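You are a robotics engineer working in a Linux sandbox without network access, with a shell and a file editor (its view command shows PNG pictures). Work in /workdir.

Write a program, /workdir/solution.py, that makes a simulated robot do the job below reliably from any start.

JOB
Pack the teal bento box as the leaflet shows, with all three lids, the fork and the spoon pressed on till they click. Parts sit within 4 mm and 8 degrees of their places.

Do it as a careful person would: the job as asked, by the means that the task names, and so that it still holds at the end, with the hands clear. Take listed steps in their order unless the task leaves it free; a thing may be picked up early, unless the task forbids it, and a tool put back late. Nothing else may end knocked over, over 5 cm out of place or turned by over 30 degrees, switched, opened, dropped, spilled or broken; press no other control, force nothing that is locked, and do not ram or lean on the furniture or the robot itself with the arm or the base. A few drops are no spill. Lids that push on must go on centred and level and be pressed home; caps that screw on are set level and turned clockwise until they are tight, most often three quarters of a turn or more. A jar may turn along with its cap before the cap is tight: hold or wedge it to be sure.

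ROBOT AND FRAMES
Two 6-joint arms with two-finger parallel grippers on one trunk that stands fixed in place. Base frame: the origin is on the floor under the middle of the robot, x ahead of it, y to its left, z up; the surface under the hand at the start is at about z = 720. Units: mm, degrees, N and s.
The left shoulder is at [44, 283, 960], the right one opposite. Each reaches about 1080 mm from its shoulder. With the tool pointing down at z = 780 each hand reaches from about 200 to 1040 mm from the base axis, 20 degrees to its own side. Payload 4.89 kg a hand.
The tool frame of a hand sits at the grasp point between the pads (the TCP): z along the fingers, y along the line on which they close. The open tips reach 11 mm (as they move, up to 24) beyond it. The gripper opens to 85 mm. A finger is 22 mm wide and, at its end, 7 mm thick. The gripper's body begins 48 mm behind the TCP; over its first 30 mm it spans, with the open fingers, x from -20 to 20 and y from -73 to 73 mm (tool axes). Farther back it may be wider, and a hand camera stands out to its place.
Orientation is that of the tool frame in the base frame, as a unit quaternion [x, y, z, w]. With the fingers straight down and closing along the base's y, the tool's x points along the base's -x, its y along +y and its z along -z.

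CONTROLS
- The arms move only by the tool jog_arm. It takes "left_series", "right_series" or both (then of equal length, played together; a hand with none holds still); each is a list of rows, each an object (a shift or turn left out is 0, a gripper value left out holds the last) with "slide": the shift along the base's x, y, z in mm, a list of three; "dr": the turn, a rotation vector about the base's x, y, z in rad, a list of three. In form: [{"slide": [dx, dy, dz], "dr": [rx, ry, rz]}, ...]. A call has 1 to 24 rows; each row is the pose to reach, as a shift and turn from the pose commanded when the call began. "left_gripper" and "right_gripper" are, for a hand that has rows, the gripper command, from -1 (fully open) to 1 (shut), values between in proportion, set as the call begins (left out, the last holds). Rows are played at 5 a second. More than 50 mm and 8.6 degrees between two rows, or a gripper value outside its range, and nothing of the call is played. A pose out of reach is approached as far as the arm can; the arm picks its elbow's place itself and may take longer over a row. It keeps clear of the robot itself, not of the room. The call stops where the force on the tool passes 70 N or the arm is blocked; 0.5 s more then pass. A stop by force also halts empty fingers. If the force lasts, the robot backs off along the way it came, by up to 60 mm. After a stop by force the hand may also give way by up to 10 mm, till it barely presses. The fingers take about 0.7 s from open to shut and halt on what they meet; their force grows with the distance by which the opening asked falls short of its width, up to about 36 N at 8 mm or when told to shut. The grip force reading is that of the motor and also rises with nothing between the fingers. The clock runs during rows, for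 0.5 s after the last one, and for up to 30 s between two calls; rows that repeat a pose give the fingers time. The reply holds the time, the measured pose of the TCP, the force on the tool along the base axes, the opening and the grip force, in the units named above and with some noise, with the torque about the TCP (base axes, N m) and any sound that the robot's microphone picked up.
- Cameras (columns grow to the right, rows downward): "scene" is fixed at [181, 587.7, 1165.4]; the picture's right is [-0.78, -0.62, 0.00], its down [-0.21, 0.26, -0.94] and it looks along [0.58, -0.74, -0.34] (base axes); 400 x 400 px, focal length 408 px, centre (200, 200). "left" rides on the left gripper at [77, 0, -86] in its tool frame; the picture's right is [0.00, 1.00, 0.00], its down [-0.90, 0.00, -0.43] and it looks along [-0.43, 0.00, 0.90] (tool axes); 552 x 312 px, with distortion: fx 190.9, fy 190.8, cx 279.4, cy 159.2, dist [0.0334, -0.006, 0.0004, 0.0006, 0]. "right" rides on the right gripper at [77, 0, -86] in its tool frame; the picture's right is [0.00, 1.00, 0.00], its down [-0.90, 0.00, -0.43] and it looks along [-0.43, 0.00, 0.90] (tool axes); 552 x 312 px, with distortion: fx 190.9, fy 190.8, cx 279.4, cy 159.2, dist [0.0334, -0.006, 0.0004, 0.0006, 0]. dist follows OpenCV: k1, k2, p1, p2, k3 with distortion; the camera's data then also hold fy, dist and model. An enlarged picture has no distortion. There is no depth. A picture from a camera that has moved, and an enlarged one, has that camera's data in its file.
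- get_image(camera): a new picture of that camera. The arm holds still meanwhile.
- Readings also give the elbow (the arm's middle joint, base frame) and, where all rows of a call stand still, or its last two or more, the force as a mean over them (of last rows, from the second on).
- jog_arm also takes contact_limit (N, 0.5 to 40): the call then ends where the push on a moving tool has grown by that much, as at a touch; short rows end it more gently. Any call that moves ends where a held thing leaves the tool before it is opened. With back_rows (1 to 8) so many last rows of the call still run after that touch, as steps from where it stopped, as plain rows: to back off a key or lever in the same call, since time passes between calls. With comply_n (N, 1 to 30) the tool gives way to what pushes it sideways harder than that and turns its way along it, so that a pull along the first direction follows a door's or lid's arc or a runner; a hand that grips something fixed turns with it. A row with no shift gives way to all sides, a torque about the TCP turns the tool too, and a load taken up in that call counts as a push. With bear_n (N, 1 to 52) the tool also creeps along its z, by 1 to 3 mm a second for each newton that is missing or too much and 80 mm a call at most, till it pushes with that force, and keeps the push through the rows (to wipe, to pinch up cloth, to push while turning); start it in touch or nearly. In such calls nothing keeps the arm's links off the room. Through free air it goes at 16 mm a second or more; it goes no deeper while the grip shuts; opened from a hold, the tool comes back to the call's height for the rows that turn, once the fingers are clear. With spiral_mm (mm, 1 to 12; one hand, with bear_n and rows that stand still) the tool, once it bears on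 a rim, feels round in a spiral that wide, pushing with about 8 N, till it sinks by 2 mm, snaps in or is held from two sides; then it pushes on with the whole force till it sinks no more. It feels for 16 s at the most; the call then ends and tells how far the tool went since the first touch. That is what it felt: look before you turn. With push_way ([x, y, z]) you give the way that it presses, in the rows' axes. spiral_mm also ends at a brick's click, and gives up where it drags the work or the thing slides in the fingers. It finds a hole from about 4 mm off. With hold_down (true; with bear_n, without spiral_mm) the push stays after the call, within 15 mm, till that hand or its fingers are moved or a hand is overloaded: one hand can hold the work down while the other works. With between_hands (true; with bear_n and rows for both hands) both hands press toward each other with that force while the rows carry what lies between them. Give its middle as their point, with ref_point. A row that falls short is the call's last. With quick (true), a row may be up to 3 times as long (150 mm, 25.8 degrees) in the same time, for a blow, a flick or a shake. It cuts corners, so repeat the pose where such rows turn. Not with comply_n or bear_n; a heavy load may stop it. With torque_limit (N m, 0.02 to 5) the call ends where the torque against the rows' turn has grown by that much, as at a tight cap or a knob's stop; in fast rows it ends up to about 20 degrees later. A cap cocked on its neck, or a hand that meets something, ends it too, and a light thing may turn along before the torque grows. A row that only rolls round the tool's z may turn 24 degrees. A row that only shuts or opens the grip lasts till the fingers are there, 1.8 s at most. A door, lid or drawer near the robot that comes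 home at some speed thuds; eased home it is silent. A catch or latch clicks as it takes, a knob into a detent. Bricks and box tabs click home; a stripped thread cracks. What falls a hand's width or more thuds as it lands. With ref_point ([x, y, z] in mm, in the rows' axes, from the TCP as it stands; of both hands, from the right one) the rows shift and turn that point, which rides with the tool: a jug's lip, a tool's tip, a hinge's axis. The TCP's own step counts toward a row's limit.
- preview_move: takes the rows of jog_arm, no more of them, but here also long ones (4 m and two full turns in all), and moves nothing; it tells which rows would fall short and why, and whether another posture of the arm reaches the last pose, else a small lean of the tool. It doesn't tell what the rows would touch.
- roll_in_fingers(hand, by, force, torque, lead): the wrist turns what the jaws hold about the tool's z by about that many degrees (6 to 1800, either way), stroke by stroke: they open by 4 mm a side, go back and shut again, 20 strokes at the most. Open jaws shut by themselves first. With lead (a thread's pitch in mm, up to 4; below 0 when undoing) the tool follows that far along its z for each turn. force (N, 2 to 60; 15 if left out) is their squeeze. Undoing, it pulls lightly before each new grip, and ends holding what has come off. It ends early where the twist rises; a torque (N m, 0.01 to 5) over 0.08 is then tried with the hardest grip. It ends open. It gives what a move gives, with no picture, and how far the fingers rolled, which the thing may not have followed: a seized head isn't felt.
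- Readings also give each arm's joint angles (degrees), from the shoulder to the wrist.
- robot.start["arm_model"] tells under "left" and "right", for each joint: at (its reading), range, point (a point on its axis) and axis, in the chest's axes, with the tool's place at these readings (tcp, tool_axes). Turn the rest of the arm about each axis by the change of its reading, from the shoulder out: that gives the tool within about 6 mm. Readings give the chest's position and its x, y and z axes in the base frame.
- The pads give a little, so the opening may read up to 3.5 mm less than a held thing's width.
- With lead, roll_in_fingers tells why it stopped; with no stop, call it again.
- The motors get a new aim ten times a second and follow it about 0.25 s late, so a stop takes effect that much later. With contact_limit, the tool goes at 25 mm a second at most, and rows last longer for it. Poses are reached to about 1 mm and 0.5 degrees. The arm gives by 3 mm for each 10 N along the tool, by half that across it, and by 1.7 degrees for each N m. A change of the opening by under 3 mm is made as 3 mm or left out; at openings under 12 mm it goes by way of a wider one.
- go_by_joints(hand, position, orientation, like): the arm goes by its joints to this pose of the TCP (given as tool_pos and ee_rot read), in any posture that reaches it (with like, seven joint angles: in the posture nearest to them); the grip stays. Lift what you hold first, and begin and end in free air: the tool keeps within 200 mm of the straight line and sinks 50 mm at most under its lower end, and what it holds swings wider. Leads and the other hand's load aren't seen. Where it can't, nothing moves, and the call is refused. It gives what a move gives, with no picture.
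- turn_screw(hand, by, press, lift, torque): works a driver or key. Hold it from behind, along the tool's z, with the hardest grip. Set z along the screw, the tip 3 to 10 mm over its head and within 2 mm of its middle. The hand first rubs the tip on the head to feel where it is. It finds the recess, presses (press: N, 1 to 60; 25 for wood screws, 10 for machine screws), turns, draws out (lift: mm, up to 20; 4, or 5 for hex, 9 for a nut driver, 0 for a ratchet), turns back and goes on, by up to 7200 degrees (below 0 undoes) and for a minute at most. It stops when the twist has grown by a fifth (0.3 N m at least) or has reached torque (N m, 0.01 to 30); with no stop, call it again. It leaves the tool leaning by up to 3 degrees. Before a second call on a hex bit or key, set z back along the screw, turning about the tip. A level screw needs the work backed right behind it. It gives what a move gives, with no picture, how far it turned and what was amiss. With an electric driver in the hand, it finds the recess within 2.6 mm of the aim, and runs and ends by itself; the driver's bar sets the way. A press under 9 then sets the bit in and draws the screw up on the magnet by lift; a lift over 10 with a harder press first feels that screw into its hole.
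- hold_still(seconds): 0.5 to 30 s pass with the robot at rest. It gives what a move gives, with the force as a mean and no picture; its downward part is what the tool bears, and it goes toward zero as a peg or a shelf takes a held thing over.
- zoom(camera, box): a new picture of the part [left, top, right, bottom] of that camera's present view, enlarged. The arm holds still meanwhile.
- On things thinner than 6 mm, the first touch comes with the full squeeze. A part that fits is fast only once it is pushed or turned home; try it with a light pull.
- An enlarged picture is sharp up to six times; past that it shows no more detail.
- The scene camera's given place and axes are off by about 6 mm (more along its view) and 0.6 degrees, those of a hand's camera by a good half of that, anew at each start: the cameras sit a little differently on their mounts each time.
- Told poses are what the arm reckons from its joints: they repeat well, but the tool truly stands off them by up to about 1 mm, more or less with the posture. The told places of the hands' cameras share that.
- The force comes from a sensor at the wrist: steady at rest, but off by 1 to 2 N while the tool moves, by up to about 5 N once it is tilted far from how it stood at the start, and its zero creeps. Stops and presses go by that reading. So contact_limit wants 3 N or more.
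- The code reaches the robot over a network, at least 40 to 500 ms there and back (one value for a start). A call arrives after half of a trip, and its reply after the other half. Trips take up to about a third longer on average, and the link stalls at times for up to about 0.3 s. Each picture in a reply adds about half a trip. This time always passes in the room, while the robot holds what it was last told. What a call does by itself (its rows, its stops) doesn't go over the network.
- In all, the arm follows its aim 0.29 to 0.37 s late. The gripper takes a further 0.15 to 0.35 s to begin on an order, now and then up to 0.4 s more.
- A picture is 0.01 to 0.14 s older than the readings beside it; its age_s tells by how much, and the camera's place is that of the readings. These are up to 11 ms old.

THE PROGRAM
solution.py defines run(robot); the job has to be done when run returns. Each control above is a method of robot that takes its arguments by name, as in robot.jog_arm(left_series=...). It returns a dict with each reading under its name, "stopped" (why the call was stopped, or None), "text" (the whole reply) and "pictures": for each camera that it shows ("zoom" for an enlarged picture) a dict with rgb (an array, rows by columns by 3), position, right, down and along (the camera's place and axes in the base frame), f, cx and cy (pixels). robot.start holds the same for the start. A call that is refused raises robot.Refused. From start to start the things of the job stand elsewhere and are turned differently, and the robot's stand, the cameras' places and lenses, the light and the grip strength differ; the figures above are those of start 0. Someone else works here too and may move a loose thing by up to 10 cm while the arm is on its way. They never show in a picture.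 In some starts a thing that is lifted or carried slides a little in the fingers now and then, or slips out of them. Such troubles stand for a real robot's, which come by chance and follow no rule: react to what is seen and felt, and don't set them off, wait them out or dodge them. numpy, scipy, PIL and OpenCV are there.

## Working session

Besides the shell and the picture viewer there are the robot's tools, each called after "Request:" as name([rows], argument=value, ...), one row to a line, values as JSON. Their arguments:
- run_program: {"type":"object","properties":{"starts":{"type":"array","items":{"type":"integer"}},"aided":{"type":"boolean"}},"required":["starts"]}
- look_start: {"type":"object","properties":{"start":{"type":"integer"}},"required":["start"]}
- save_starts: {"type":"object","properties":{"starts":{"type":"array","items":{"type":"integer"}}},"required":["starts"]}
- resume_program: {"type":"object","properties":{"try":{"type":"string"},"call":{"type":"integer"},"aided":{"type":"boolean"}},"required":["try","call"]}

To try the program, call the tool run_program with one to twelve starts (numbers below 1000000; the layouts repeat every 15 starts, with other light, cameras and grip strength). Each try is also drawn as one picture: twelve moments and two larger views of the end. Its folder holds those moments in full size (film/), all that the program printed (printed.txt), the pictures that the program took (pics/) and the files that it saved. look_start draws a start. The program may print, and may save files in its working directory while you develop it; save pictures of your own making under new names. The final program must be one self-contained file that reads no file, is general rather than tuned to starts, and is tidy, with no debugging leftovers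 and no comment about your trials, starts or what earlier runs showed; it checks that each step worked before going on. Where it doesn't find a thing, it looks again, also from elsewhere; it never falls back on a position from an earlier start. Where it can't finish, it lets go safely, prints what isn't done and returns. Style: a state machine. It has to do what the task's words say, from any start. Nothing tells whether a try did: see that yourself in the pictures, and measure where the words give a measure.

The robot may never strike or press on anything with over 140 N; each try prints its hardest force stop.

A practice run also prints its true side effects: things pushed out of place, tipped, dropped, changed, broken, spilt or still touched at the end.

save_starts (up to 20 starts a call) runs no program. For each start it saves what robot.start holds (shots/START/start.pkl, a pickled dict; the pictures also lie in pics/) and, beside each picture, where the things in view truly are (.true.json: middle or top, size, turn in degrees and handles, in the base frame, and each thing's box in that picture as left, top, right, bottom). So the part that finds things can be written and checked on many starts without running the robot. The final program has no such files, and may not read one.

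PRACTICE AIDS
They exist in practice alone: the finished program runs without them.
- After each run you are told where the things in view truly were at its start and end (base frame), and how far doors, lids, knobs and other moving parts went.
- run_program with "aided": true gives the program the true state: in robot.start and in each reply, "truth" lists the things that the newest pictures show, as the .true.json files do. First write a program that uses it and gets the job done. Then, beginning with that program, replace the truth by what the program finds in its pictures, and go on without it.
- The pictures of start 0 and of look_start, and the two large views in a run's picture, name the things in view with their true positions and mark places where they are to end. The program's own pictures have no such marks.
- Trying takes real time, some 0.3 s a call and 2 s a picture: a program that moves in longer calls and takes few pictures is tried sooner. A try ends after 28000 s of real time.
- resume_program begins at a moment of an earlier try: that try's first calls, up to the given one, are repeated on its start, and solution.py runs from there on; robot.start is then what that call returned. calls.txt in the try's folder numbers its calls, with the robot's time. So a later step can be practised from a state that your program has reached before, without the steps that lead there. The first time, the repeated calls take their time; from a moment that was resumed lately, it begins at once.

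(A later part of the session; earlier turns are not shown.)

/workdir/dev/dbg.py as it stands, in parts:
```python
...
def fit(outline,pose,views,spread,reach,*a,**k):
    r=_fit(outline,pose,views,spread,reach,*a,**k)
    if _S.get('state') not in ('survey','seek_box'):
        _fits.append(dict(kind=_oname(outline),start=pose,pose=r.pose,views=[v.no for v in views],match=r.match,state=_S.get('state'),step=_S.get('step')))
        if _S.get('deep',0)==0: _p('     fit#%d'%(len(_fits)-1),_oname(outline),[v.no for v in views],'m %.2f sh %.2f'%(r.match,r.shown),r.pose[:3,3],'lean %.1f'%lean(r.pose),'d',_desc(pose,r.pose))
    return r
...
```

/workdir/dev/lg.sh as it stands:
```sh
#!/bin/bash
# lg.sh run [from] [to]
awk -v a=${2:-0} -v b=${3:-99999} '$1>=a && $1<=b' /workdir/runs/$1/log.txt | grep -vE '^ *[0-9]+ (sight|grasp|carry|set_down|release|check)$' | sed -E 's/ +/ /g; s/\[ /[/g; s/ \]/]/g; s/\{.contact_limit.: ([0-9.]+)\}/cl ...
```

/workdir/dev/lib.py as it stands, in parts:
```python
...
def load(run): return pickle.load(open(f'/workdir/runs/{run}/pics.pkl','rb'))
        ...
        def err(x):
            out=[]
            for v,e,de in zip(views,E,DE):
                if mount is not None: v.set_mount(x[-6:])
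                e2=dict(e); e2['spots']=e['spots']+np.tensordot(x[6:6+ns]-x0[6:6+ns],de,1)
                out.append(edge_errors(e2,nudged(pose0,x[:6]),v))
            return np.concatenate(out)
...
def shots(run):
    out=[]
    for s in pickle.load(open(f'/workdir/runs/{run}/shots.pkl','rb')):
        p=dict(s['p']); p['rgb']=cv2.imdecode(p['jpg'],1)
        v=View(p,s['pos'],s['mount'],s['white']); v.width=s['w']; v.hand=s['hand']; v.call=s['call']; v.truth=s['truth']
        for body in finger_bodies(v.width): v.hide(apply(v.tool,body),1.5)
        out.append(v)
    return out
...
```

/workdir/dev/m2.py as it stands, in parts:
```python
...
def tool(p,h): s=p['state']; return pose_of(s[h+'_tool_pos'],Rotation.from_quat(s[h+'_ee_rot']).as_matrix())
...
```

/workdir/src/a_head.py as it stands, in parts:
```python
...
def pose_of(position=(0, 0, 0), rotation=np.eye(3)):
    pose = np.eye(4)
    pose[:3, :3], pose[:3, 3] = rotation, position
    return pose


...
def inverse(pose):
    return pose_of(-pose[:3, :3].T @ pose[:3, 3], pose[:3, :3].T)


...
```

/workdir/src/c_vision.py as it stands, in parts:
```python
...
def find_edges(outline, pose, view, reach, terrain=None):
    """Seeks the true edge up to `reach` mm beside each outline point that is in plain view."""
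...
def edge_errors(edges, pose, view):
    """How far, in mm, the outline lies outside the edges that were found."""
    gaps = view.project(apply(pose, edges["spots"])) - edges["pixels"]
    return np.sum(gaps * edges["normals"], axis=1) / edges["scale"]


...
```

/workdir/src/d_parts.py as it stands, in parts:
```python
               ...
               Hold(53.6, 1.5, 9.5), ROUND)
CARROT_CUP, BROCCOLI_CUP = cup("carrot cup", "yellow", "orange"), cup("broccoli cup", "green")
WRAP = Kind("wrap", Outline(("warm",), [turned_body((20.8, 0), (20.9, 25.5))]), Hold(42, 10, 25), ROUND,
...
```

```bash
cd /workdir; for s in 2 3 5 7 8 11; do echo "--- $s"; dev/lg.sh 019_start$s 44 | grep -E '=====|checked|!!|SKIP' | sed -E 's/ rot \[[^]]*\]//; s/cost //; s/room //;s/-> choose//; s/=====//' | cut -c1-90 | awk '/try/{printf "\n%s |",$0; next}{printf " %s",$0}' | sed -E 's/ [0-9]+ checked//g; s/ w [0-9.]+//'| cut -c1-220 ; done
```

```text
--- 2

 46  right divider try 1 L 2.6 13.1 tilt 2 0 [822.6 331.3 747.5] |  [-0.4 0.1 -0.] True 
 66  left divider try 1 L 2.6 14.0 tilt 7 0 [821.7 368.2 746.1] |  [-0.8 -0. -0.] True 
 86  pepper pot try 1 L 6.1 14.0 tilt 14 16 [911.4 160.7 742.9] |  [0.6 0.4 0.] True 
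 104  tofu pot try 1 L 4.9 14.0 tilt 1 0 [717.4 246.3 743.] |  [-0.2 0.1 0.] True 
 123  pepper pot's lid try 1 R 10.2 14.0 tilt 2 8 [609.4 108.5 732.5] |  [-0.3 0. 1.9] False -> press  [1.5 0.8 0.] True 
 150  tofu pot's lid try 1 L 8.4 14.0 tilt 5 0 [917.3 252. 734.1] |  [0.4 0.2 2.] False -> press  [1.1 -0.7 0.] True 
 176  carrot cup try 1 L 6.2 14.0 tilt 3 0 [800. 166. 747.8] |  183 !! Blocked('the fingers did not close on the carrot cup')
 204  carrot cup try 2 L 6.1 14.0 tilt 4 0 [800.4 166.8 747.5] |  215 !! Blocked('the carrot cup met something on its way down')
--- 3

 46  right divider try 1 L 3.0 12.5 tilt 9 8 [818. 280.3 747.4] |  [0.3 -0.3 -0.] True 
 66  left divider try 1 L 2.6 14.0 tilt 7 0 [821.2 316.5 749.6] |  [-0. -0.1 0.] True 
 86  pepper pot try 1 L 7.6 14.0 tilt 16 16 [877.7 114.3 743.3] |  [0.8 0. 0.] True 
 104  tofu pot try 1 L 10.6 14.0 tilt 17 24 [936.1 202. 739.5] |  [0.1 -0.2 0.] True 
 125  pepper pot's lid try 1 R 9.6 14.0 tilt 1 0 [616.1 92.3 733.2] |  [0.8 0.3 2.1] False -> press  [0.9 0.6 0.] True 
 152  tofu pot's lid try 1 R 9.7 10.9 tilt 16 0 [585.8 -45.5 731.7] |  [0.3 -0.5 1.7] False -> press  [1.3 0.2 0.] True 
 179  carrot cup try 1 R 6.1 14.0 tilt 9 8 [653.1 278.2 751.] |  [-1.6 -2.5 2.4] True 
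 198  broccoli cup try 1 L 5.2 14.0 tilt 2 0 [791.5 228.8 747.5] |  [-0.8 1.5 0.] True 
 216  back wrap try 1 L 3.9 14.0 tilt 1 0 [709.2 133.7 742.4] |  [-0.6 1. 0.] True 
 235  front wrap try 1 R 3.9 14.0 tilt 3 0 [579.5 252.8 732.7] |  [-0.1 -0.3 0.] True 
 253  back wrap's pick try 1 R 12.4 14.0 tilt 56 34 [817.5 120. 735.8] |  [1.7 -0. -8.] True 
 272  front wrap's pick try 1 R 16.0 staged 13.6 tilt 1 0 [789.7 59.7 736.7] |  [0.2 -0.1 -0.] False 
 291  front wrap's pick try 2 L 11.5 14.0 tilt 56 34 [699.6 98.7 735.4] |  299 !! Refused('row 9 steps farther than a row can; nothing moved')
 320  front wrap's pick try 3 L 11.3 14.0 tilt 55 34 [699.2 97.7 736.2] |  328 !! Refused('row 9 steps farther than a row can; nothing moved')
--- 5

 51  right divider try 1 L 7.1 13.1 tilt 24 24 [917.7 280.2 747.6] |  [-0.5 0.1 0.] True 
 71  left divider try 1 L 4.6 14.0 tilt 17 16 [918.7 317.1 746.7] |  [-0.1 0.2 -0.] True 
 91  pepper pot try 1 L 11.0 staged 14.0 tilt 16 16 [977.3 114.5 743.] |  [-0.2 0.6 0.] False 
 110  pepper pot try 2 R 6.1 14.0 tilt 8 8 [723.7 132.9 743.4] |  [-0.1 0.3 0.] True 
 129  tofu pot try 1 L 11.8 14.0 tilt 25 24 [1017. 194.9 742.5] |  [-0.6 -0.2 0.] True 
 149  pepper pot's lid try 1 R 10.2 6.3 tilt 7 8 [758.7 40.2 733.2] |  [0.4 0.2 1.7] False -> press  [1.1 0.3 0.] True 
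 176  tofu pot's lid try 1 L 15.3 staged 14.0 tilt 4 0 [801.8 224.4 733.5] |  [-0.7 0.5 0.] False 
 195  tofu pot's lid try 2 R 10.7 14.0 tilt 0 0 [722.9 168.6 734.] |  [0.2 0.2 1.9] False -> press  [1.8 0.6 0.] True 
 221  carrot cup try 1 R 8.2 13.7 tilt 17 16 [861.9 88.2 747.9] |  [-2.6 -4.8 2.6] False 
 239  carrot cup try 2 R 14.1 2.6 tilt 11 16 [932.6 -82.7 753.8] |  [-2.4 -4.2 2.] False 
 258  carrot cup try 3 L 19.4 staged 2.3 tilt 26 24 [932.1 -82.7 753.1] |
 263  carrot cup try 4 R 16.6 1.7 tilt 17 24 [932.4 -81.4 754.2] |
--- 7

 51  right divider try 1 L 10.1 13.1 tilt 32 32 [917.4 232.4 745.5] |  [0. -0. 0.] True 
 71  left divider try 1 L 6.1 14.0 tilt 26 24 [917.5 269.3 745.6] |  [-0.9 -0.4 0.] True 
 93  pepper pot try 1 R 13.4 14.0 tilt 32 32 [978.1 66.5 742.7] |  [-0.3 0.4 0.] True 
 114  tofu pot try 1 L 12.5 staged 14.0 tilt 24 24 [1008.2 172. 742.6] |  [-0.1 -0.1 0.] False 
 133  tofu pot try 2 R 7.6 14.0 tilt 16 16 [855.9 95. 743.5] |  [0.4 0.8 0.] True 
 152  pepper pot's lid try 1 R 9.7 14.0 tilt 9 0 [681.4 -80.8 731.9] |  [0.8 0.4 2.] False -> press  [1.4 0.4 0.] True 
 180  tofu pot's lid try 1 R 9.4 14.0 tilt 6 8 [783. 143.2 732.9] |  [-0.2 0.7 2.1] False -> press  [1.1 0. 0.] True 
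 207  carrot cup try 1 R 8.7 14.0 tilt 18 16 [900.1 32. 747.9] |  215 !! Blocked('row 9 (right hand): the held thing left the tool; the commanded pose is n
 238  carrot cup try 2 R 11.3 9.0 tilt 23 24 [922.1 -52.9 753.1] |  [-3.3 -5.6 3.] False 
 256  carrot cup try 3 R 13.6 2.3 tilt 11 16 [931.7 -133.4 754.3] |  [-3.3 -4.5 2.9] False   274 SKIP
 274  broccoli cup try 1 R 11.9 14.0 tilt 25 24 [877.6 169.2 746.8] |  [4.1 -5.4 3.1] False 
 293  broccoli cup try 2 R 10.8 2.4 tilt 5 0 [863.1 -133.4 754.4] |  [0.6 -0.2 0.3] True 
 312  back wrap try 1 R 6.0 14.0 tilt 16 16 [745.8 224.8 740.3] |  [-1.8 -3.3 2.9] False 
 330  back wrap try 2 R 9.4 4.5 tilt 19 24 [932.6 -56.5 749.] |  [-3.8 -6.2 3.3] False 
 348  back wrap try 3 R 9.5 4.5 tilt 17 24 [931.1 -59.1 749.3] |  [-0.3 -1.2 1.3] True 
 366  front wrap try 1 R 3.9 14.0 tilt 4 0 [785.5 41.8 742.6] |  [0.1 -0.1 0.] True 
 384  back wrap's pick try 1 R 16.0 staged 14.0 tilt 1 0 [697.4 55.1 735.5] |  [0.1 0.3 -0.] False 
 403  back wrap's pick try 2 L 11.5 14.0 tilt 56 34 [763.5 13.6 735.2] |  [1.6 0.2 -8.] True 
 423  front wrap's pick try 1 L 16.9 staged 10.1 tilt 1 0 [692.3 -20.2 733.7] |  [-2.2 -0.1 -0.] False 
 442  front wrap's pick try 2 L 11.8 14.0 tilt 56 34 [797.5 49.2 735.2] |  449 !! Refused('row 9 steps farther than a row can; nothing moved')
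--- 8

 45  right divider try 1 L 2.8 11.9 tilt 2 0 [817.2 331.3 745.4] |  [0.6 0.1 -0.] True 
 65  left divider try 1 L 2.7 14.0 tilt 9 0 [817.5 368.1 746.9] |  [0.2 -0.5 -0.] True 
 86  pepper pot try 1 R 4.9 14.0 tilt 5 0 [577.9 11.1 734.7] |  [0.9 0.2 0.] True 
 105  tofu pot try 1 L 7.0 14.0 tilt 12 16 [934.4 250.7 738.3] |
 109  tofu pot try 2 L 8.3 14.0 tilt 16 24 [934.2 250. 739.3] |  [0.2 -0.1 0.] True 
 130  pepper pot's lid try 1 R 8.2 14.0 tilt 2 0 [637.6 124.7 732.3] |  [-0.2 -0.3 1.8] False -> press  [1.3 0.3 0.] True 
 157  tofu pot's lid try 1 L 7.4 14.0 tilt 1 0 [714.1 272. 732.3] |  [0.5 0.1 1.7] False -> press  [1.5 -0.4 0.] True 
 183  carrot cup try 1 L 6.2 14.0 tilt 2 0 [797.4 165.1 746.9] |  194 !! Blocked('the carrot cup met something on its way down')
 213  carrot cup try 2 R 10.1 3.7 tilt 9 8 [828.3 -26.3 755.] |  [0.3 -0.3 0.] True 
 232  broccoli cup try 1 L 5.2 14.0 tilt 1 0 [799.5 276.2 746.1] |  [0.1 0.8 0.] True 
 250  back wrap try 1 L 3.9 14.0 tilt 1 0 [621.2 311. 740.8] |  [-0. 0.6 0.] True 
 268  front wrap try 1 L 4.0 14.0 tilt 3 0 [704.8 201.6 741.1] |  [-0. 0.4 -0.] True 
 286  back wrap's pick try 1 L 16.1 staged 12.7 tilt 8 8 [622.9 67.6 734.3] |  [0.8 -0.3 -0.] False 
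 304  back wrap's pick try 2 L 11.5 14.0 tilt 56 34 [664.3 112.6 735.1] |  [-0.4 -0.1 -6.5] True 
 324  front wrap's pick try 1 R 17.3 staged 5.0 tilt 1 0 [633. -52.5 735.4] |  [-0.2 0.1 0.] False 
 344  front wrap's pick try 2 L 11.5 14.0 tilt 56 34 [663.3 113.1 735.1] |  352 !! Refused('row 9 steps farther than a row can; nothing moved')
--- 11

 51  right divider try 1 L 7.2 12.6 tilt 24 24 [919.4 280.1 745.6] |  [1. -0. 0.] True 
 71  left divider try 1 L 4.7 14.0 tilt 17 16 [920. 316.6 747.8] |  [0.9 -0.3 35.6] False -> press  [0.2 -0. -0.] True 
 100  pepper pot try 1 R 8.4 14.0 tilt 24 24 [885.9 99.7 742.2] |  [-0.1 -0.1 -0.] True 
 120  tofu pot try 1 L 12.0 14.0 tilt 24 24 [1004.9 156.8 742.8] |  [-0. 0. 0.] True 
 140  pepper pot's lid try 1 R 9.3 11.0 tilt 3 8 [736.9 165.2 732.9] |  [0.6 -0.1 1.2] False -> press  [0.8 0.4 0.] True 
 166  tofu pot's lid try 1 R 8.6 7.9 tilt 0 0 [746.7 35.6 732.3] |  [0.6 0. 0.9] False -> press  [1.5 0.8 0.] True 
 192  carrot cup try 1 R 8.2 14.0 tilt 14 16 [738.1 243.5 748.2] |  [-2.7 -4.4 2.6] False 
 210  carrot cup try 2 R 13.2 3.1 tilt 10 16 [932.3 -82.9 753.7] |  [-2.5 -3.5 2.2] False 
 228  carrot cup try 3 R 13.2 3.1 tilt 11 16 [932.5 -82.2 753.4] |  [-3. -4.8 3.] False   246 SKIP
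 247  broccoli cup try 1 L 10.0 14.0 tilt 8 8 [910.5 227.4 746.8] |  258 !! Blocked('the broccoli cup met something on its way down')
 297  broccoli cup try 3 L 32.0 staged 0.5 tilt 34 24 [887.2 -77.6 758.7] |
```

```bash
cd /workdir; dev/lg.sh 019_start11 192 210; dev/lg.sh 019_start2 176 183;  dev/lg.sh 019_start2 204 215; dev/lg.sh 019_start7 312 330;  dev/lg.sh 019_start3 216 272
```

```text
 192 fit#121 measure [53, 54] m 82 82 77 71 82 *82 sh 1.00 [861.9 -154. 755.2] lean 0.0 d [0.9 0.8 -0.5] rot [0. 0. -4.9]
 192 checked [1.5 0.8 0.] rot [0. 0. -12.7] True -> choose
 192 ===== carrot cup try 1 R cost 8.2 w 47.5 room 14.0 tilt 14 16 [738.1 243.5 748.2]
 196 fit#127 measure [55, 56] m 96 92 90 91 93 *92 sh 1.00 [737.6 243.7 729.2] lean 0.0 d [-0.6 1.2 -1.] rot [3.4 0.2 -0.6]
 198 r cl6 [735.2 241.5 765.] F [-0.4 -1. 0.3] w 67.2 0.0 
 199 r [734.9 241.3 766.] F [-0.3 -0.9 2.5] w 42.4 4.1 
 201 fit#131 measure_held [57] m 43 47 66 *77 75 sh 0.64 [937.5 -74.7 783.4] lean 9.5 d [3.9 5.6 -4.3] rot [7.8 -5.4 0.]
 203 r cl6 [932.1 -83.1 783.8] F [-0.2 -0.2 0.4] w 41.9 3.8 
 204 r cl10 [931.9 -83.2 769.9] F [0.2 -1.5 6.2] w 41.9 4.1 
 205 r [931.9 -83.2 769.7] F [0. -0.4 0.7] w 54.4 0.1 
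 206 r [931.7 -82.3 811.7] F [-0.3 -0.1 0.2] w 54.4 0.0 
 206 left at [0.2 -0.5 -5.6] rot [-0.2 -0.3 -0.]
 210 fit#135 measure [58, 59] m 73 90 *91 90 72 65 sh 1.00 [931.1 -84.4 735.8] lean 5.8 d [-2.9 -3.9 8.2] rot [-4.3 4. 1.1]
 210 checked [-2.7 -4.4 2.6] rot [-4.5 3.7 1.1] False -> choose
 210 ===== carrot cup try 2 R cost 13.2 w 47.5 room 3.1 tilt 10 16 [932.3 -82.9 753.7]
 176 fit#115 measure [51, 52] m 83 83 73 76 83 *83 sh 1.00 [762.1 -104.6 755.1] lean 0.0 d [0.8 -0.9 -1.2] rot [-0. -0. 6.3]
 176 checked [1.1 -0.7 0.] rot [0. -0. 2.7] True -> choose
 176 ===== carrot cup try 1 L cost 6.2 w 47.5 room 14.0 tilt 3 0 [800. 166. 747.8]
 180 fit#121 measure [53, 54] m 94 96 94 95 95 *92 sh 1.00 [797.5 165.8 729.1] lean 0.0 d [-1.7 -0.5 -0.7] rot [-1. -2.6 1.9]
 182 l cl6 [797.1 165.6 762.8] F [0.5 -0.5 0.1] w 67.1 0.1 
 183 l [797.3 165.8 764.] F [0.6 -0.5 2.5] w 39.5 5.2 
 183 !! Blocked('the fingers did not close on the carrot cup')
 183 recover
 204 ===== carrot cup try 2 L cost 6.1 w 47.5 room 14.0 tilt 4 0 [800.4 166.8 747.5]
 208 fit#127 measure [63, 64] m 99 99 98 99 99 *94 sh 1.00 [797.7 165.7 729.1] lean 0.0 d [-2.4 0.1 -0.5] rot [3.8 -1. 0.3]
 210 l cl6 [798.7 166.1 762.8] F [0.1 -1. 0.1] w 66.3 0.1 
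 211 l [798.6 165.9 763.7] F [0. -1.3 2.4] w 42.1 3.7 
 213 fit#130 measure_held [65] m 55 59 *78 82 82 sh 0.60 [836. -32.2 786.9] lean 9.5 d [1.9 -2.4 -1.4] rot [-7.4 -6.3 -0.1]
 215 l cl6 [824.1 -24.4 803.7] F [0.1 -0.3 -0.5] w 42.1 2.8 left hand out of reach, approached as far as the arm can: row 6 (row 6: joint 3 at its end (1 is at the should
 215 !! Blocked('the carrot cup met something on its way down')
 215 recover
 312 fit#203 measure [86, 87] m 78 95 *96 96 78 88 sh 0.83 [860.8 -129.5 733.6] lean 1.8 d [0.5 0.4 6.8] rot [1.2 -1.5 -0.7]
 312 checked [0.6 -0.2 0.3] rot [1. -1.5 -0.6] True -> choose
 312 ===== back wrap try 1 R cost 6.0 w 42 room 14.0 tilt 16 16 [745.8 224.8 740.3]
 316 fit#212 measure [88, 89] m 95 97 96 96 95 *98 sh 1.00 [746. 223.6 729.4] lean 0.0 d [0.2 -1.7 1.8] rot [-2.2 -0.1 -0.]
 318 r cl6 [742.7 223.5 763.1] F [-0.3 0.8 0.8] w 61.2 0.1 
 319 r [742.6 223.5 763.4] F [-0.2 1. 1.8] w 38.9 1.6 
 321 fit#215 measure_held [90] m 73 82 *98 98 98 sh 0.62 [937. -51. 786.4] lean 5.4 d [2.5 3.5 -2.] rot [4.1 -3. 0.]
 323 r cl6 [931.9 -57.9 777.9] F [-0.4 0.6 -0.2] w 38.3 1.3 
 324 r cl10 [931.8 -57.7 767.3] F [0.1 0.7 0.9] w 38.3 1.2 row 16 : the held thing left the tool
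 325 r [931.8 -57.7 767.] F [0.1 0.9 -0.3] w 51.7 0.1 
 326 r [932.3 -57.5 812.5] F [-0.2 0.9 -0.6] w 51.7 0.1 
 326 left at [0.3 -0. -2.6] rot [0.1 0.2 -0.2]
 330 fit#219 measure [91, 92] m 86 *94 93 93 86 73 sh 1.00 [932.2 -57.4 736.3] lean 4.9 d [-2.1 -3.3 5.6] rot [-4.4 2. 3.9]
 330 checked [-1.8 -3.3 2.9] rot [-4.3 2.2 3.7] False -> choose
 330 ===== back wrap try 2 R cost 9.4 w 42 room 4.5 tilt 19 24 [932.6 -56.5 749.]
 216 fit#149 measure [61, 62] m 64 77 77 78 62 *73 sh 0.74 [759.3 -78.7 733.] lean 0.0 d [0.4 0.2 -2.6] rot [0.4 0.2 -2.]
 216 checked [-0.8 1.5 0.] rot [0. -0. -1.8] True -> choose
 216 ===== back wrap try 1 L cost 3.9 w 42 room 14.0 tilt 1 0 [709.2 133.7 742.4]
 220 fit#155 measure [63, 64] m 86 85 86 86 86 *86 sh 1.00 [708.2 133.9 729.] lean 0.0 d [-0.8 0.1 -0.6] rot [-0.6 -0.9 -3.6]
 222 l cl6 [707.8 134.3 760.7] F [0.9 0.2 0.3] w 60.8 0.0 
 223 l [707.8 134.4 761.2] F [0.8 0.4 1.5] w 38.4 2.0 
 225 fit#157 measure_held [65] m 61 *80 79 79 84 sh 0.57 [835.7 -6.9 786.6] lean 0.2 d [1. -1.2 -2.2] rot [0. -0. -0.]
 227 l cl6 [832.8 -2.6 775.2] F [0.8 0.2 0.] w 38.4 1.5 
 228 l cl10 [832.9 -3.5 761.9] F [0.3 0.7 2.6] w 38.4 1.9 row 20 : the held thing left the tool
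 229 l [832.9 -3.5 761.6] F [0.6 0.3 0.1] w 51.7 0.0 
 230 l [833.4 -3.7 807.3] F [0.7 0.1 -0.7] w 51.7 0.0 
 230 left at [-0.1 -0. -5.5] rot [0. 0.3 -0.1]
 234 fit#166 measure [66, 67] m 88 89 89 90 89 *96 sh 0.65 [833.5 -4.3 733.] lean 0.0 d [-0.5 1. 5.5] rot [-0. -0.3 2.9]
 234 checked [-0.6 1. 0.] rot [0. -0. 2.7] True -> choose
 235 ===== front wrap try 1 R cost 3.9 w 42 room 14.0 tilt 3 0 [579.5 252.8 732.7]
 239 fit#169 measure [68, 69] m 46 89 *91 90 45 39 sh 1.00 [585.2 253.6 726.8] lean 19.2 d [5.5 0.3 6.8] rot [-0.7 -18.2 -0.4]
 241 r cl6 [574.5 252.7 756.3] F [1.3 -1. 0.8] w 61.2 0.1 
 242 r [574.3 252.7 756.7] F [0.9 -0.8 1.4] w 37.2 2.5 
 244 fit#175 measure_held [70] m 53 74 *82 84 86 sh 0.56 [762.2 -3.1 777.1] lean 10.2 d [2.1 2.4 -1.9] rot [8.1 -6.6 0.]
 246 r cl6 [761.4 -3.3 774.8] F [0.1 -0.2 0.1] w 37.2 2.7 
 247 r cl10 [761.8 -3. 760.7] F [0.9 0.2 5.9] w 37.2 3.3 
 248 r [761.9 -3. 760.9] F [0.3 -0.2 0.7] w 47.9 0.0 
 249 r [761.5 -3.2 802.8] F [0.6 0.1 -0.2] w 47.9 0.0 
 249 left at [0.4 0.4 -6.2] rot [0. 0.1 -0.1]
 253 fit#183 measure [71, 72] m 100 100 100 100 100 *100 sh 0.67 [759.7 -5.8 733.1] lean 0.0 d [-0.5 -0.7 6.2] rot [-0. -0.1 0.2]
 253 checked [-0.1 -0.3 0.] rot [-0. 0. 0.1] True -> choose
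 253 cpu 6s
 253 ===== back wrap's pick try 1 R cost 12.4 w 12.7 room 14.0 tilt 56 34 [817.5 120. 735.8]
 257 fit#189 measure [73, 74] m 100 100 100 100 100 *100 sh 0.55 [831.7 111.7 735.4] lean 90.0 d [0.1 2. -0.3] rot [0. 0. -0.9]
 259 r cl6 [800.2 136.3 752.8] F [0.9 0.4 0.1] w 31.9 0.1 
 260 r [800.2 136.3 752.9] F [1.1 0.3 0.4] w 12.5 32.0 
 263 fit#190 measure_held [75] m *69 70 70 70 63 sh 0.57 [833.5 -5. 776.8] lean 0.2 d [0.2 0. 0.2] rot [0. 0. -0.]
 263 fit#195 WRAP [75] m 0.89 sh 0.62 [833.4 -4.3 733.1] lean 0.0 d [0.2 -0. 0.] rot [0. -0. 0.]
 265 r cl6 [815.6 -7.1 801.] F [2. -0.9 0.8] w 12.5 32.4 
 266 r cl10 [816.6 -7.2 785.8] F [1.5 -1.1 0.2] w 12.5 32.3 
 267 r [816.2 -7.2 785.6] F [1.8 -1.5 0.4] w 30.4 0.1 
 268 r [816.2 -7.3 830.2] F [2.1 -1.4 0.] w 30.4 0.0 
 268 left at [0.4 -0.4 0.6] rot [-0.1 0.3 0.1]
 272 fit#201 measure [76, 77] m 65 69 21 71 65 *66 sh 0.64 [835.2 -4.3 737.3] lean 0.0 d [1.3 0.4 -8.6] rot [0.1 -0.3 0.4]
 272 checked [1.7 -0. -8.] rot [-0. 0. 0.4] True -> choose
 272 cpu 5s
 272 ===== front wrap's pick try 1 R cost 16.0 staged w 12.7 room 13.6 tilt 1 0 [789.7 59.7 736.7]
```

```bash
cd /workdir; cat dev/vf.py; python dev/vf.py 019_start11 128 131 s57 
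```

```text
import sys; sys.path.insert(0,'/workdir/dev')
from lib import *
# vf.py run fitno...   draws the fits ; 'sN' = plain shot N
run=sys.argv[1]; V=shots(run); F=pickle.load(open(f'/workdir/runs/{run}/fits.pkl','rb')); ims=[]
for a in sys.argv[2:]:
    if a[0]=='s': im=show(V[int(a[1:])]); cv2.putText(im,a,(3,12),0,.45,(0,0,255),1); ims.append(im); continue
    f=F[int(a)]; o=BOX if f['kind']=='BOX' else globals()[f['kind']].outline
    for n in f['views']:
        im=draw(V[n],o,f['pose']); cv2.putText(im,f'{a}:{n}',(3,12),0,.45,(0,0,255),1); ims.append(im)
grid(ims,3)
```

View /tmp/m.png

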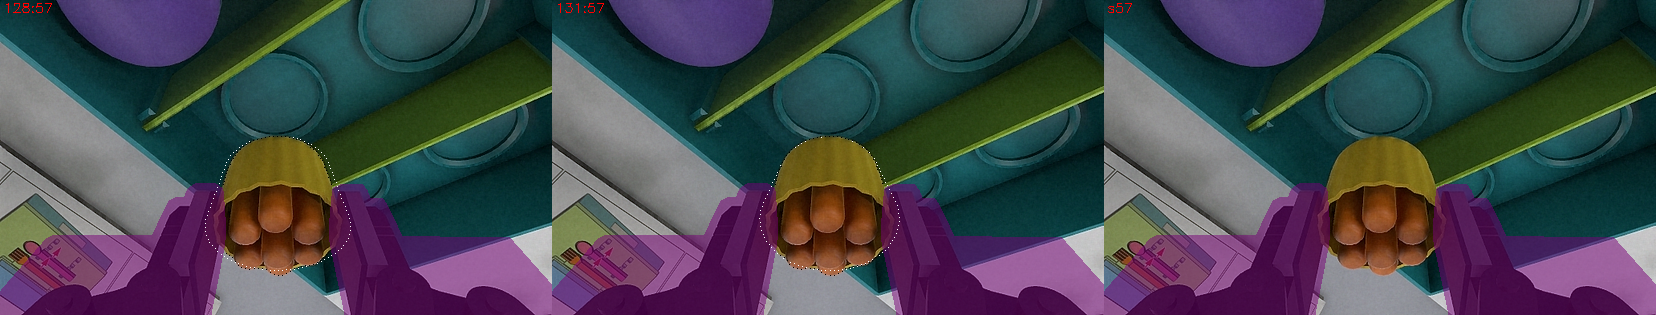

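```bash
cd /workdir; cat dev/lib.py | head -60; cat > dev/t6.py <<'E'
import sys; sys.path.insert(0,'/workdir/dev')
from lib import *
np.set_printoptions(precision=1,suppress=True,linewidth=200)
for s in (2,3,5,7,8,11):
    run=f'019_start{s}'; V=shots(run); F=pickle.load(open(f'/workdir/runs/{run}/fits.pkl','rb')); seen=set()
    for i,f in enumerate(F):
        if f['state']=='carry' and f['kind'] in('CARROT_CUP','BROCCOLI_CUP','WRAP') and 'pick' not in f['step'] and f['views'][0] not in seen:
            seen.add(f['views'][0]); v=V[f['views'][0]]; kind=globals()[f['kind']]
            held=inverse(v.tool)@f['start']; out=[]
            for sy in np.arange(.8,1.01,.02):
              for sx in (.97,1,1.03,1.06,1.09):
                M=pose_of(rotation=held[:3,:3].T@np.diag([sx,sy,1])@held[:3,:3])
                r=fit(kind.outline,f['start']@M,[v],(2,.1,2,0,0,0),2.4,axes=v.tool[:3,:3])
                e=find_edges(kind.outline,r.pose,v,1.5); err=np.minimum(np.abs(edge_errors(e,r.pose,v)),1)
                out.append(((err.sum()+e['seen']-len(err))/e['seen'],sy,sx,r.match,v.tool[:3,:3].T@(r.pose-f['start'])[:3,3]))
            out.sort(key=lambda o:o[0])
            print(s,f['kind'],'w %.1f ratio %.2f'%(v.width,v.width/kind.hold.width),*['| %.2f sy %.2f sx %.2f m %.2f %s'%o for o in out[:2]])
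E
python dev/t6.py
```

```text
import pickle,sys,numpy as np,cv2
np.set_printoptions(precision=2,suppress=True,linewidth=160)
import glob
for _f in sorted(glob.glob('/workdir/src/[a-y]_*.py')): exec(compile(open(_f).read(),_f,'exec'))
def load(run): return pickle.load(open(f'/workdir/runs/{run}/pics.pkl','rb'))
def draw(view,outline,pose,reach=2,s=1):
    im=(np.clip(view.rgb,0,1)*255).astype('u1')[...,::-1].copy()
    im[view.clear<1]=im[view.clear<1]//2+np.array([60,0,60],'u1')
    im=cv2.resize(im,None,fx=s,fy=s)
    sp,_,_=outline_points(outline,pose,view)
    for u in view.project(apply(pose,sp)): cv2.circle(im,tuple(int(round((a+.5)*s-.5)) for a in u),0,(255,255,255),1+(s>1))
    e=find_edges(outline,pose,view,reach)
    for u in e['pixels']: cv2.circle(im,tuple(int(round((a+.5)*s-.5)) for a in u),0,(0,0,0),1)
    return im
def grid(ims,n,out='/tmp/m.png'):
    H=max(i.shape[0] for i in ims);W=max(i.shape[1] for i in ims)
    o=np.zeros((H*((len(ims)+n-1)//n),W*n,3),np.uint8)
    for k,i in enumerate(ims): o[k//n*H:k//n*H+i.shape[0],k%n*W:k%n*W+i.shape[1]]=i
    cv2.imwrite(out,o)
def mortho(view,pose,xr,yr,s=4,grid=10):
    import ortho
    p=dict(position=view.eye,right=view.pose[:3,0],down=view.pose[:3,1],along=view.pose[:3,2],f=view.focal,cx=view.centre[0]+.5,cy=view.centre[1]+.5,rgb=(np.clip(view.rgb,0,1)*255).astype('u1'))
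    return ortho.ortho(p,pose[:3,3],pose[:3,0],pose[:3,1],xr,yr,s,grid)
def shapefit(mk,shape0,sspread,pose0,pspread,views,mount=None,reaches=(10,6,3,1.5,1,1),mspread=None):
    """fit shape params + pose (+ mount); outline points are re-linearised via the shape's numeric derivative"""
    ns=len(shape0); x=np.r_[np.zeros(6),shape0,mount if mount is not None else []]
    prior=np.r_[np.zeros(6),shape0,np.zeros(6) if mount is not None else []]
    sp=np.r_[pspread,sspread,([4,4,4,.01,.01,.01] if mspread is None else mspread) if mount is not None else []]
    for reach in reaches:
        if mount is not None:
            for v in views: v.set_mount(x[-6:])
        o=mk(*x[6:6+ns]); pose=nudged(pose0,x[:6])
        E=[find_edges(o,pose,v,reach) for v in views]
        V0=np.vstack(list(o.bodies)+list(o.loops)); D=[]
        for k in range(ns):
            y=x[6:6+ns].copy(); y[k]+=1e-3; o2=mk(*y); D.append((np.vstack(list(o2.bodies)+list(o2.loops))-V0)/1e-3)
        DE=[]
        for e in E:
            d=np.linalg.norm(e['spots'][:,None]-V0,axis=2)
            # on a segment between two vertices: find the pair
            W=np.zeros_like(d)
            for i in range(len(d)):
                c=np.argsort(d[i])[:min(len(V0),250)]; a=c[0]
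                u=V0[c]-V0[a]; L=np.linalg.norm(u,axis=1)+1e-9; t=np.clip(u@(e['spots'][i]-V0[a])/L**2,0,1)
                r=np.linalg.norm(V0[a]+t[:,None]*u-e['spots'][i],axis=1); j=np.argmin(r)
                W[i,a]+=1-t[j]; W[i,c[j]]+=t[j]
            DE.append(np.array([W@dk for dk in D]).reshape(ns,len(d),3))
        x0=x.copy()
        def err(x):
            out=[]
            for v,e,de in zip(views,E,DE):
                if mount is not None: v.set_mount(x[-6:])
                e2=dict(e); e2['spots']=e['spots']+np.tensordot(x[6:6+ns]-x0[6:6+ns],de,1)
                out.append(edge_errors(e2,nudged(pose0,x[:6]),v))
            return np.concatenate(out)
        x=solve(err,x,sp,reach/2,prior)
    r=err(x)
    return nudged(pose0,x[:6]),x[6:6+ns],x[6+ns:],(np.median(abs(r)),len(r),sum(e['seen'] for e in E))
M0=np.r_[-1.05,-0.05,-4.3,np.radians([.125,-.37,-.18]),0.0005]
def mkview(p,h='right',m=M0,white=np.ones(3)):
2 CARROT_CUP w 42.1 ratio 0.89 | 0.17 sy 0.92 sx 1.00 m 0.95 [-0.4 -0.  -0.6] | 0.18 sy 0.94 sx 1.03 m 0.92 [-1.8 -0.   1.2]
3 CARROT_CUP w 42.2 ratio 0.89 | 0.20 sy 0.90 sx 0.97 m 0.93 [ 0.8 -0.  -1.6] | 0.21 sy 0.92 sx 1.00 m 0.93 [-0.7 -0.   0.3]
3 BROCCOLI_CUP w 41.4 ratio 0.87 | 0.22 sy 0.90 sx 1.00 m 0.89 [-0.1 -0.  -0.3] | 0.22 sy 0.92 sx 1.03 m 0.87 [-1.6 -0.   1.6]
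3 WRAP w 38.4 ratio 0.91 | 0.25 sy 0.96 sx 1.06 m 0.89 [-2.7  0.   3. ] | 0.26 sy 0.96 sx 1.03 m 0.84 [-1.7  0.   1.7]
3 WRAP w 37.2 ratio 0.89 | 0.18 sy 0.88 sx 0.97 m 0.95 [ 1.2 -0.  -1.8] | 0.20 sy 0.90 sx 1.00 m 0.96 [-0.3 -0.  -0. ]
5 CARROT_CUP w 41.5 ratio 0.87 | 0.26 sy 0.90 sx 1.00 m 0.84 [-0.6  0.   0.2] | 0.26 sy 0.88 sx 0.97 m 0.82 [ 0.8  0.  -2. ]
5 CARROT_CUP w 42.0 ratio 0.88 | 0.27 sy 0.92 sx 1.00 m 0.81 [-0.9  0.   1. ] | 0.28 sy 0.90 sx 0.97 m 0.82 [ 0.5  0.  -1.1]
7 CARROT_CUP w 41.9 ratio 0.88 | 0.29 sy 0.92 sx 1.00 m 0.80 [-0.9 -0.   0.8] | 0.30 sy 0.90 sx 0.97 m 0.79 [ 0.4 -0.  -1.1]
7 CARROT_CUP w 41.9 ratio 0.88 | 0.27 sy 0.90 sx 0.97 m 0.83 [ 0.3 -0.  -0.2] | 0.29 sy 0.92 sx 1.00 m 0.82 [-1.1 -0.   1.7]
7 BROCCOLI_CUP w 41.9 ratio 0.88 | 0.31 sy 0.92 sx 1.06 m 0.78 [-1.6 -0.  -0.3] | 0.33 sy 0.94 sx 1.09 m 0.75 [-2.9 -0.   1.5]
7 BROCCOLI_CUP w 41.9 ratio 0.88 | 0.29 sy 0.88 sx 0.97 m 0.85 [ 1.5 -0.  -1.6] | 0.29 sy 0.90 sx 1.00 m 0.85 [ 0.1 -0.   0.1]
7 WRAP w 38.3 ratio 0.91 | 0.12 sy 0.94 sx 1.00 m 0.98 [-0.5  0.  -0.6] | 0.12 sy 0.98 sx 1.03 m 0.98 [-2.4  0.   2.2]
7 WRAP w 37.6 ratio 0.90 | 0.13 sy 0.98 sx 0.97 m 0.98 [-2.  -0.   3.4] | 0.17 sy 0.96 sx 0.97 m 0.98 [-1.6 -0.   2.6]
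7 WRAP w 37.6 ratio 0.90 | 0.14 sy 0.96 sx 1.03 m 0.96 [-1.7 -0.   2.1] | 0.16 sy 0.94 sx 0.97 m 0.94 [ 0.4 -0.  -0.6]
7 WRAP w 36.4 ratio 0.87 | 0.20 sy 0.92 sx 1.00 m 0.89 [-0.5 -0.  -0.3] | 0.20 sy 0.90 sx 1.00 m 0.89 [-0.2 -0.  -0.7]
8 CARROT_CUP w 41.7 ratio 0.88 | 0.16 sy 0.90 sx 1.00 m 0.99 [ 0.2 -0.  -0.4] | 0.17 sy 0.88 sx 0.97 m 1.00 [ 1.6 -0.  -2.2]
8 CARROT_CUP w 42.0 ratio 0.88 | 0.18 sy 0.90 sx 0.97 m 0.93 [ 1.   0.  -0.9] | 0.18 sy 0.92 sx 1.00 m 0.91 [-0.4  0.   1.1]
8 BROCCOLI_CUP w 42.0 ratio 0.88 | 0.26 sy 0.90 sx 1.00 m 0.85 [ 0.3  0.  -1. ] | 0.26 sy 0.92 sx 1.03 m 0.85 [-1.  -0.   0.7]
8 WRAP w 37.5 ratio 0.89 | 0.23 sy 0.92 sx 1.03 m 0.84 [-1.3 -0.   1.1] | 0.23 sy 0.94 sx 1.06 m 0.85 [-2.7 -0.   2.8]
8 WRAP w 36.1 ratio 0.86 | 0.35 sy 0.88 sx 0.97 m 0.67 [ 0.5 -0.   0. ] | 0.37 sy 0.90 sx 0.97 m 0.72 [ 0.2 -0.   0.3]
11 CARROT_CUP w 41.9 ratio 0.88 | 0.28 sy 0.90 sx 1.00 m 0.86 [-0.3 -0.  -0.4] | 0.29 sy 0.92 sx 1.00 m 0.86 [-0.6 -0.   0.1]
11 CARROT_CUP w 41.6 ratio 0.88 | 0.29 sy 0.90 sx 1.00 m 0.81 [-0.5  0.  -0.3] | 0.29 sy 0.88 sx 0.97 m 0.80 [ 0.7  0.  -1.8]
11 CARROT_CUP w 40.0 ratio 0.84 | 0.25 sy 0.86 sx 0.97 m 0.81 [ 0.5  0.  -1.3] | 0.26 sy 0.88 sx 1.00 m 0.85 [-0.7  0.   0.4]
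11 BROCCOLI_CUP w 41.6 ratio 0.88 | 0.31 sy 0.92 sx 1.00 m 0.78 [-0.6  0.  -0.3] | 0.31 sy 0.90 sx 0.97 m 0.77 [ 0.8  0.  -2.1]
```

```bash
cd /workdir; python dev/vf.py 019_start3 s75 s76 s77 s64 s71 s62; dev/lg.sh 019_start7 403 423 | grep -v fit#; dev/lg.sh 019_start8 304 324| grep -v fit#; dev/lg.sh 019_start7 212 240 | cut -c1-200; dev/lg.sh 019_start11 71 100 | grep -v fit#
```

```text
 403 cpu 5s
 403 ===== back wrap's pick try 2 L cost 11.5 w 12.7 room 14.0 tilt 56 34 [763.5 13.6 735.2]
 410 l cl6 [775.9 34. 752.4] F [1.8 -0.7 0.3] w 32.0 0.1 
 411 l [775.9 34.1 752.5] F [2. -0.8 0.6] w 12.4 38.0 
 416 l cl6 [915.5 -53.8 802.7] F [-1.9 1.3 3.3] w 12.4 38.6 
 417 l cl10 [916.6 -53.6 787.5] F [-1.6 1.1 3.2] w 12.4 37.9 
 418 l [916.6 -53.7 787.5] F [-1.2 1.4 3.2] w 30.4 0.1 
 419 l [916.4 -53.6 832.] F [-1.3 0.6 2.7] w 30.4 0.1 
 419 left at [0.1 -0.1 0.5] rot [-0.1 0.4 -0.]
 423 checked [1.6 0.2 -8.] rot [0. -0. -0.9] True -> choose
 423 ===== front wrap's pick try 1 L cost 16.9 staged w 35 room 10.1 tilt 1 0 [692.3 -20.2 733.7]
 304 checked [0.8 -0.3 -0.] rot [0. 0. 0.2] False -> choose
 304 cpu 6s
 304 ===== back wrap's pick try 2 L cost 11.5 w 12.7 room 14.0 tilt 56 34 [664.3 112.6 735.1]
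 311 l cl6 [675.7 132.4 751.8] F [0.8 1.8 4.6] w 31.1 0.1 
 312 l [675.7 132.4 752.] F [0.9 1.9 5.2] w 12.3 29.0 
 316 l cl6 [818.1 44.9 801.] F [-1.1 -1.7 1.7] w 12.3 29.8 
 317 l cl10 [817.9 44.9 785.1] F [-1. -1.8 1.6] w 12.3 29.5 
 318 l [817.9 45. 785.1] F [-1.2 -1.9 1.5] w 30.5 0.1 
 319 l [817.9 45.1 829.9] F [-1.3 -1.9 0.6] w 30.5 0.0 
 319 left at [-0. -0.1 0.3] rot [0.1 0.2 -0.3]
 323 checked [-0.4 -0.1 -6.5] rot [0. 0. -1.5] True -> choose
 324 cpu 5s
 324 ===== front wrap's pick try 1 R cost 17.3 staged w 35 room 5.0 tilt 1 0 [633. -52.5 735.4]
 213 r cl6 [897.2 28.2 766.7] F [-0.4 0.5 0.3] w 66.8 0.1 
 214 r [897.6 28.6 766.2] F [-0.8 0.7 0.3] w 46.1 12.9 row 4 : the held thing left the tool
 215 r [932. -129.7 825.7] F [-0.1 0.6 0.2] w 40.3 0.0 row 9 : the held thing left the tool
 215 !! Blocked('row 9 (right hand): the held thing left the tool; the commanded pose is now the measured one')
 215 recover
 217 survey
 236 cpu 4s
 236 found [('big li', 929, -409, 746), ('ice pa', 741, -266, 740), ('spoon', 737, -406, 741), ('carrot', 923, -53, 753), ('brocco', 878, 169, 746), ('fork', 797, -406, 7
 238 ===== carrot cup try 2 R cost 11.3 w 47.5 room 9.0 tilt 23 24 [922.1 -52.9 753.1]
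 71 checked [1. -0. 0.] rot [0. 0. -0.1] True -> choose
 71 ===== left divider try 1 L cost 4.7 w 3 room 14.0 tilt 17 16 [920. 316.6 747.8]
 76 l [912.5 314.7 802.5] F [1.9 1.5 0.2] w 22.1 0.1 
 77 l cl6 [912.7 314.9 774.2] F [1.6 0.4 1.2] w 22.1 0.1 
 78 l [912.7 314.9 774.1] F [1.5 0.2 1.4] w 2.9 23.8 
 83 l cl6 [893.6 -41.5 818.5] F [1.6 0.3 0.8] w 2.9 23.9 
 85 l cl10 [892.5 -43.9 805.4] F [1.4 0.1 -0.9] w 2.9 23.6 row 10 : 
 86 l [892.7 -43.8 806.1] F [2.2 -0.2 -0.3] w 20.8 0.1 
 87 l [892.8 -44.1 850.9] F [1.5 -0.1 0.2] w 20.8 0.1 
 87 left at [-0.4 -0.7 27.4] rot [0.1 -0.6 0.1]
 91 checked [0.9 -0.3 35.6] rot [0.1 0.2 0.] False -> press
 91 press
 93 l cl6 [897.8 -44.3 833.8] F [1.9 -0.1 0.6] w 0.0 23.0 
 94 l cl15.0 [898.9 -44.1 795.] F [2.6 0.5 2.9] w 0.0 19.0 row 23 : 
 99 checked [0.2 -0. -0.] rot [0. 0. -0.1] True -> choose
 100 ===== pepper pot try 1 R cost 8.4 w 47 room 14.0 tilt 24 24 [885.9 99.7 742.2]
```

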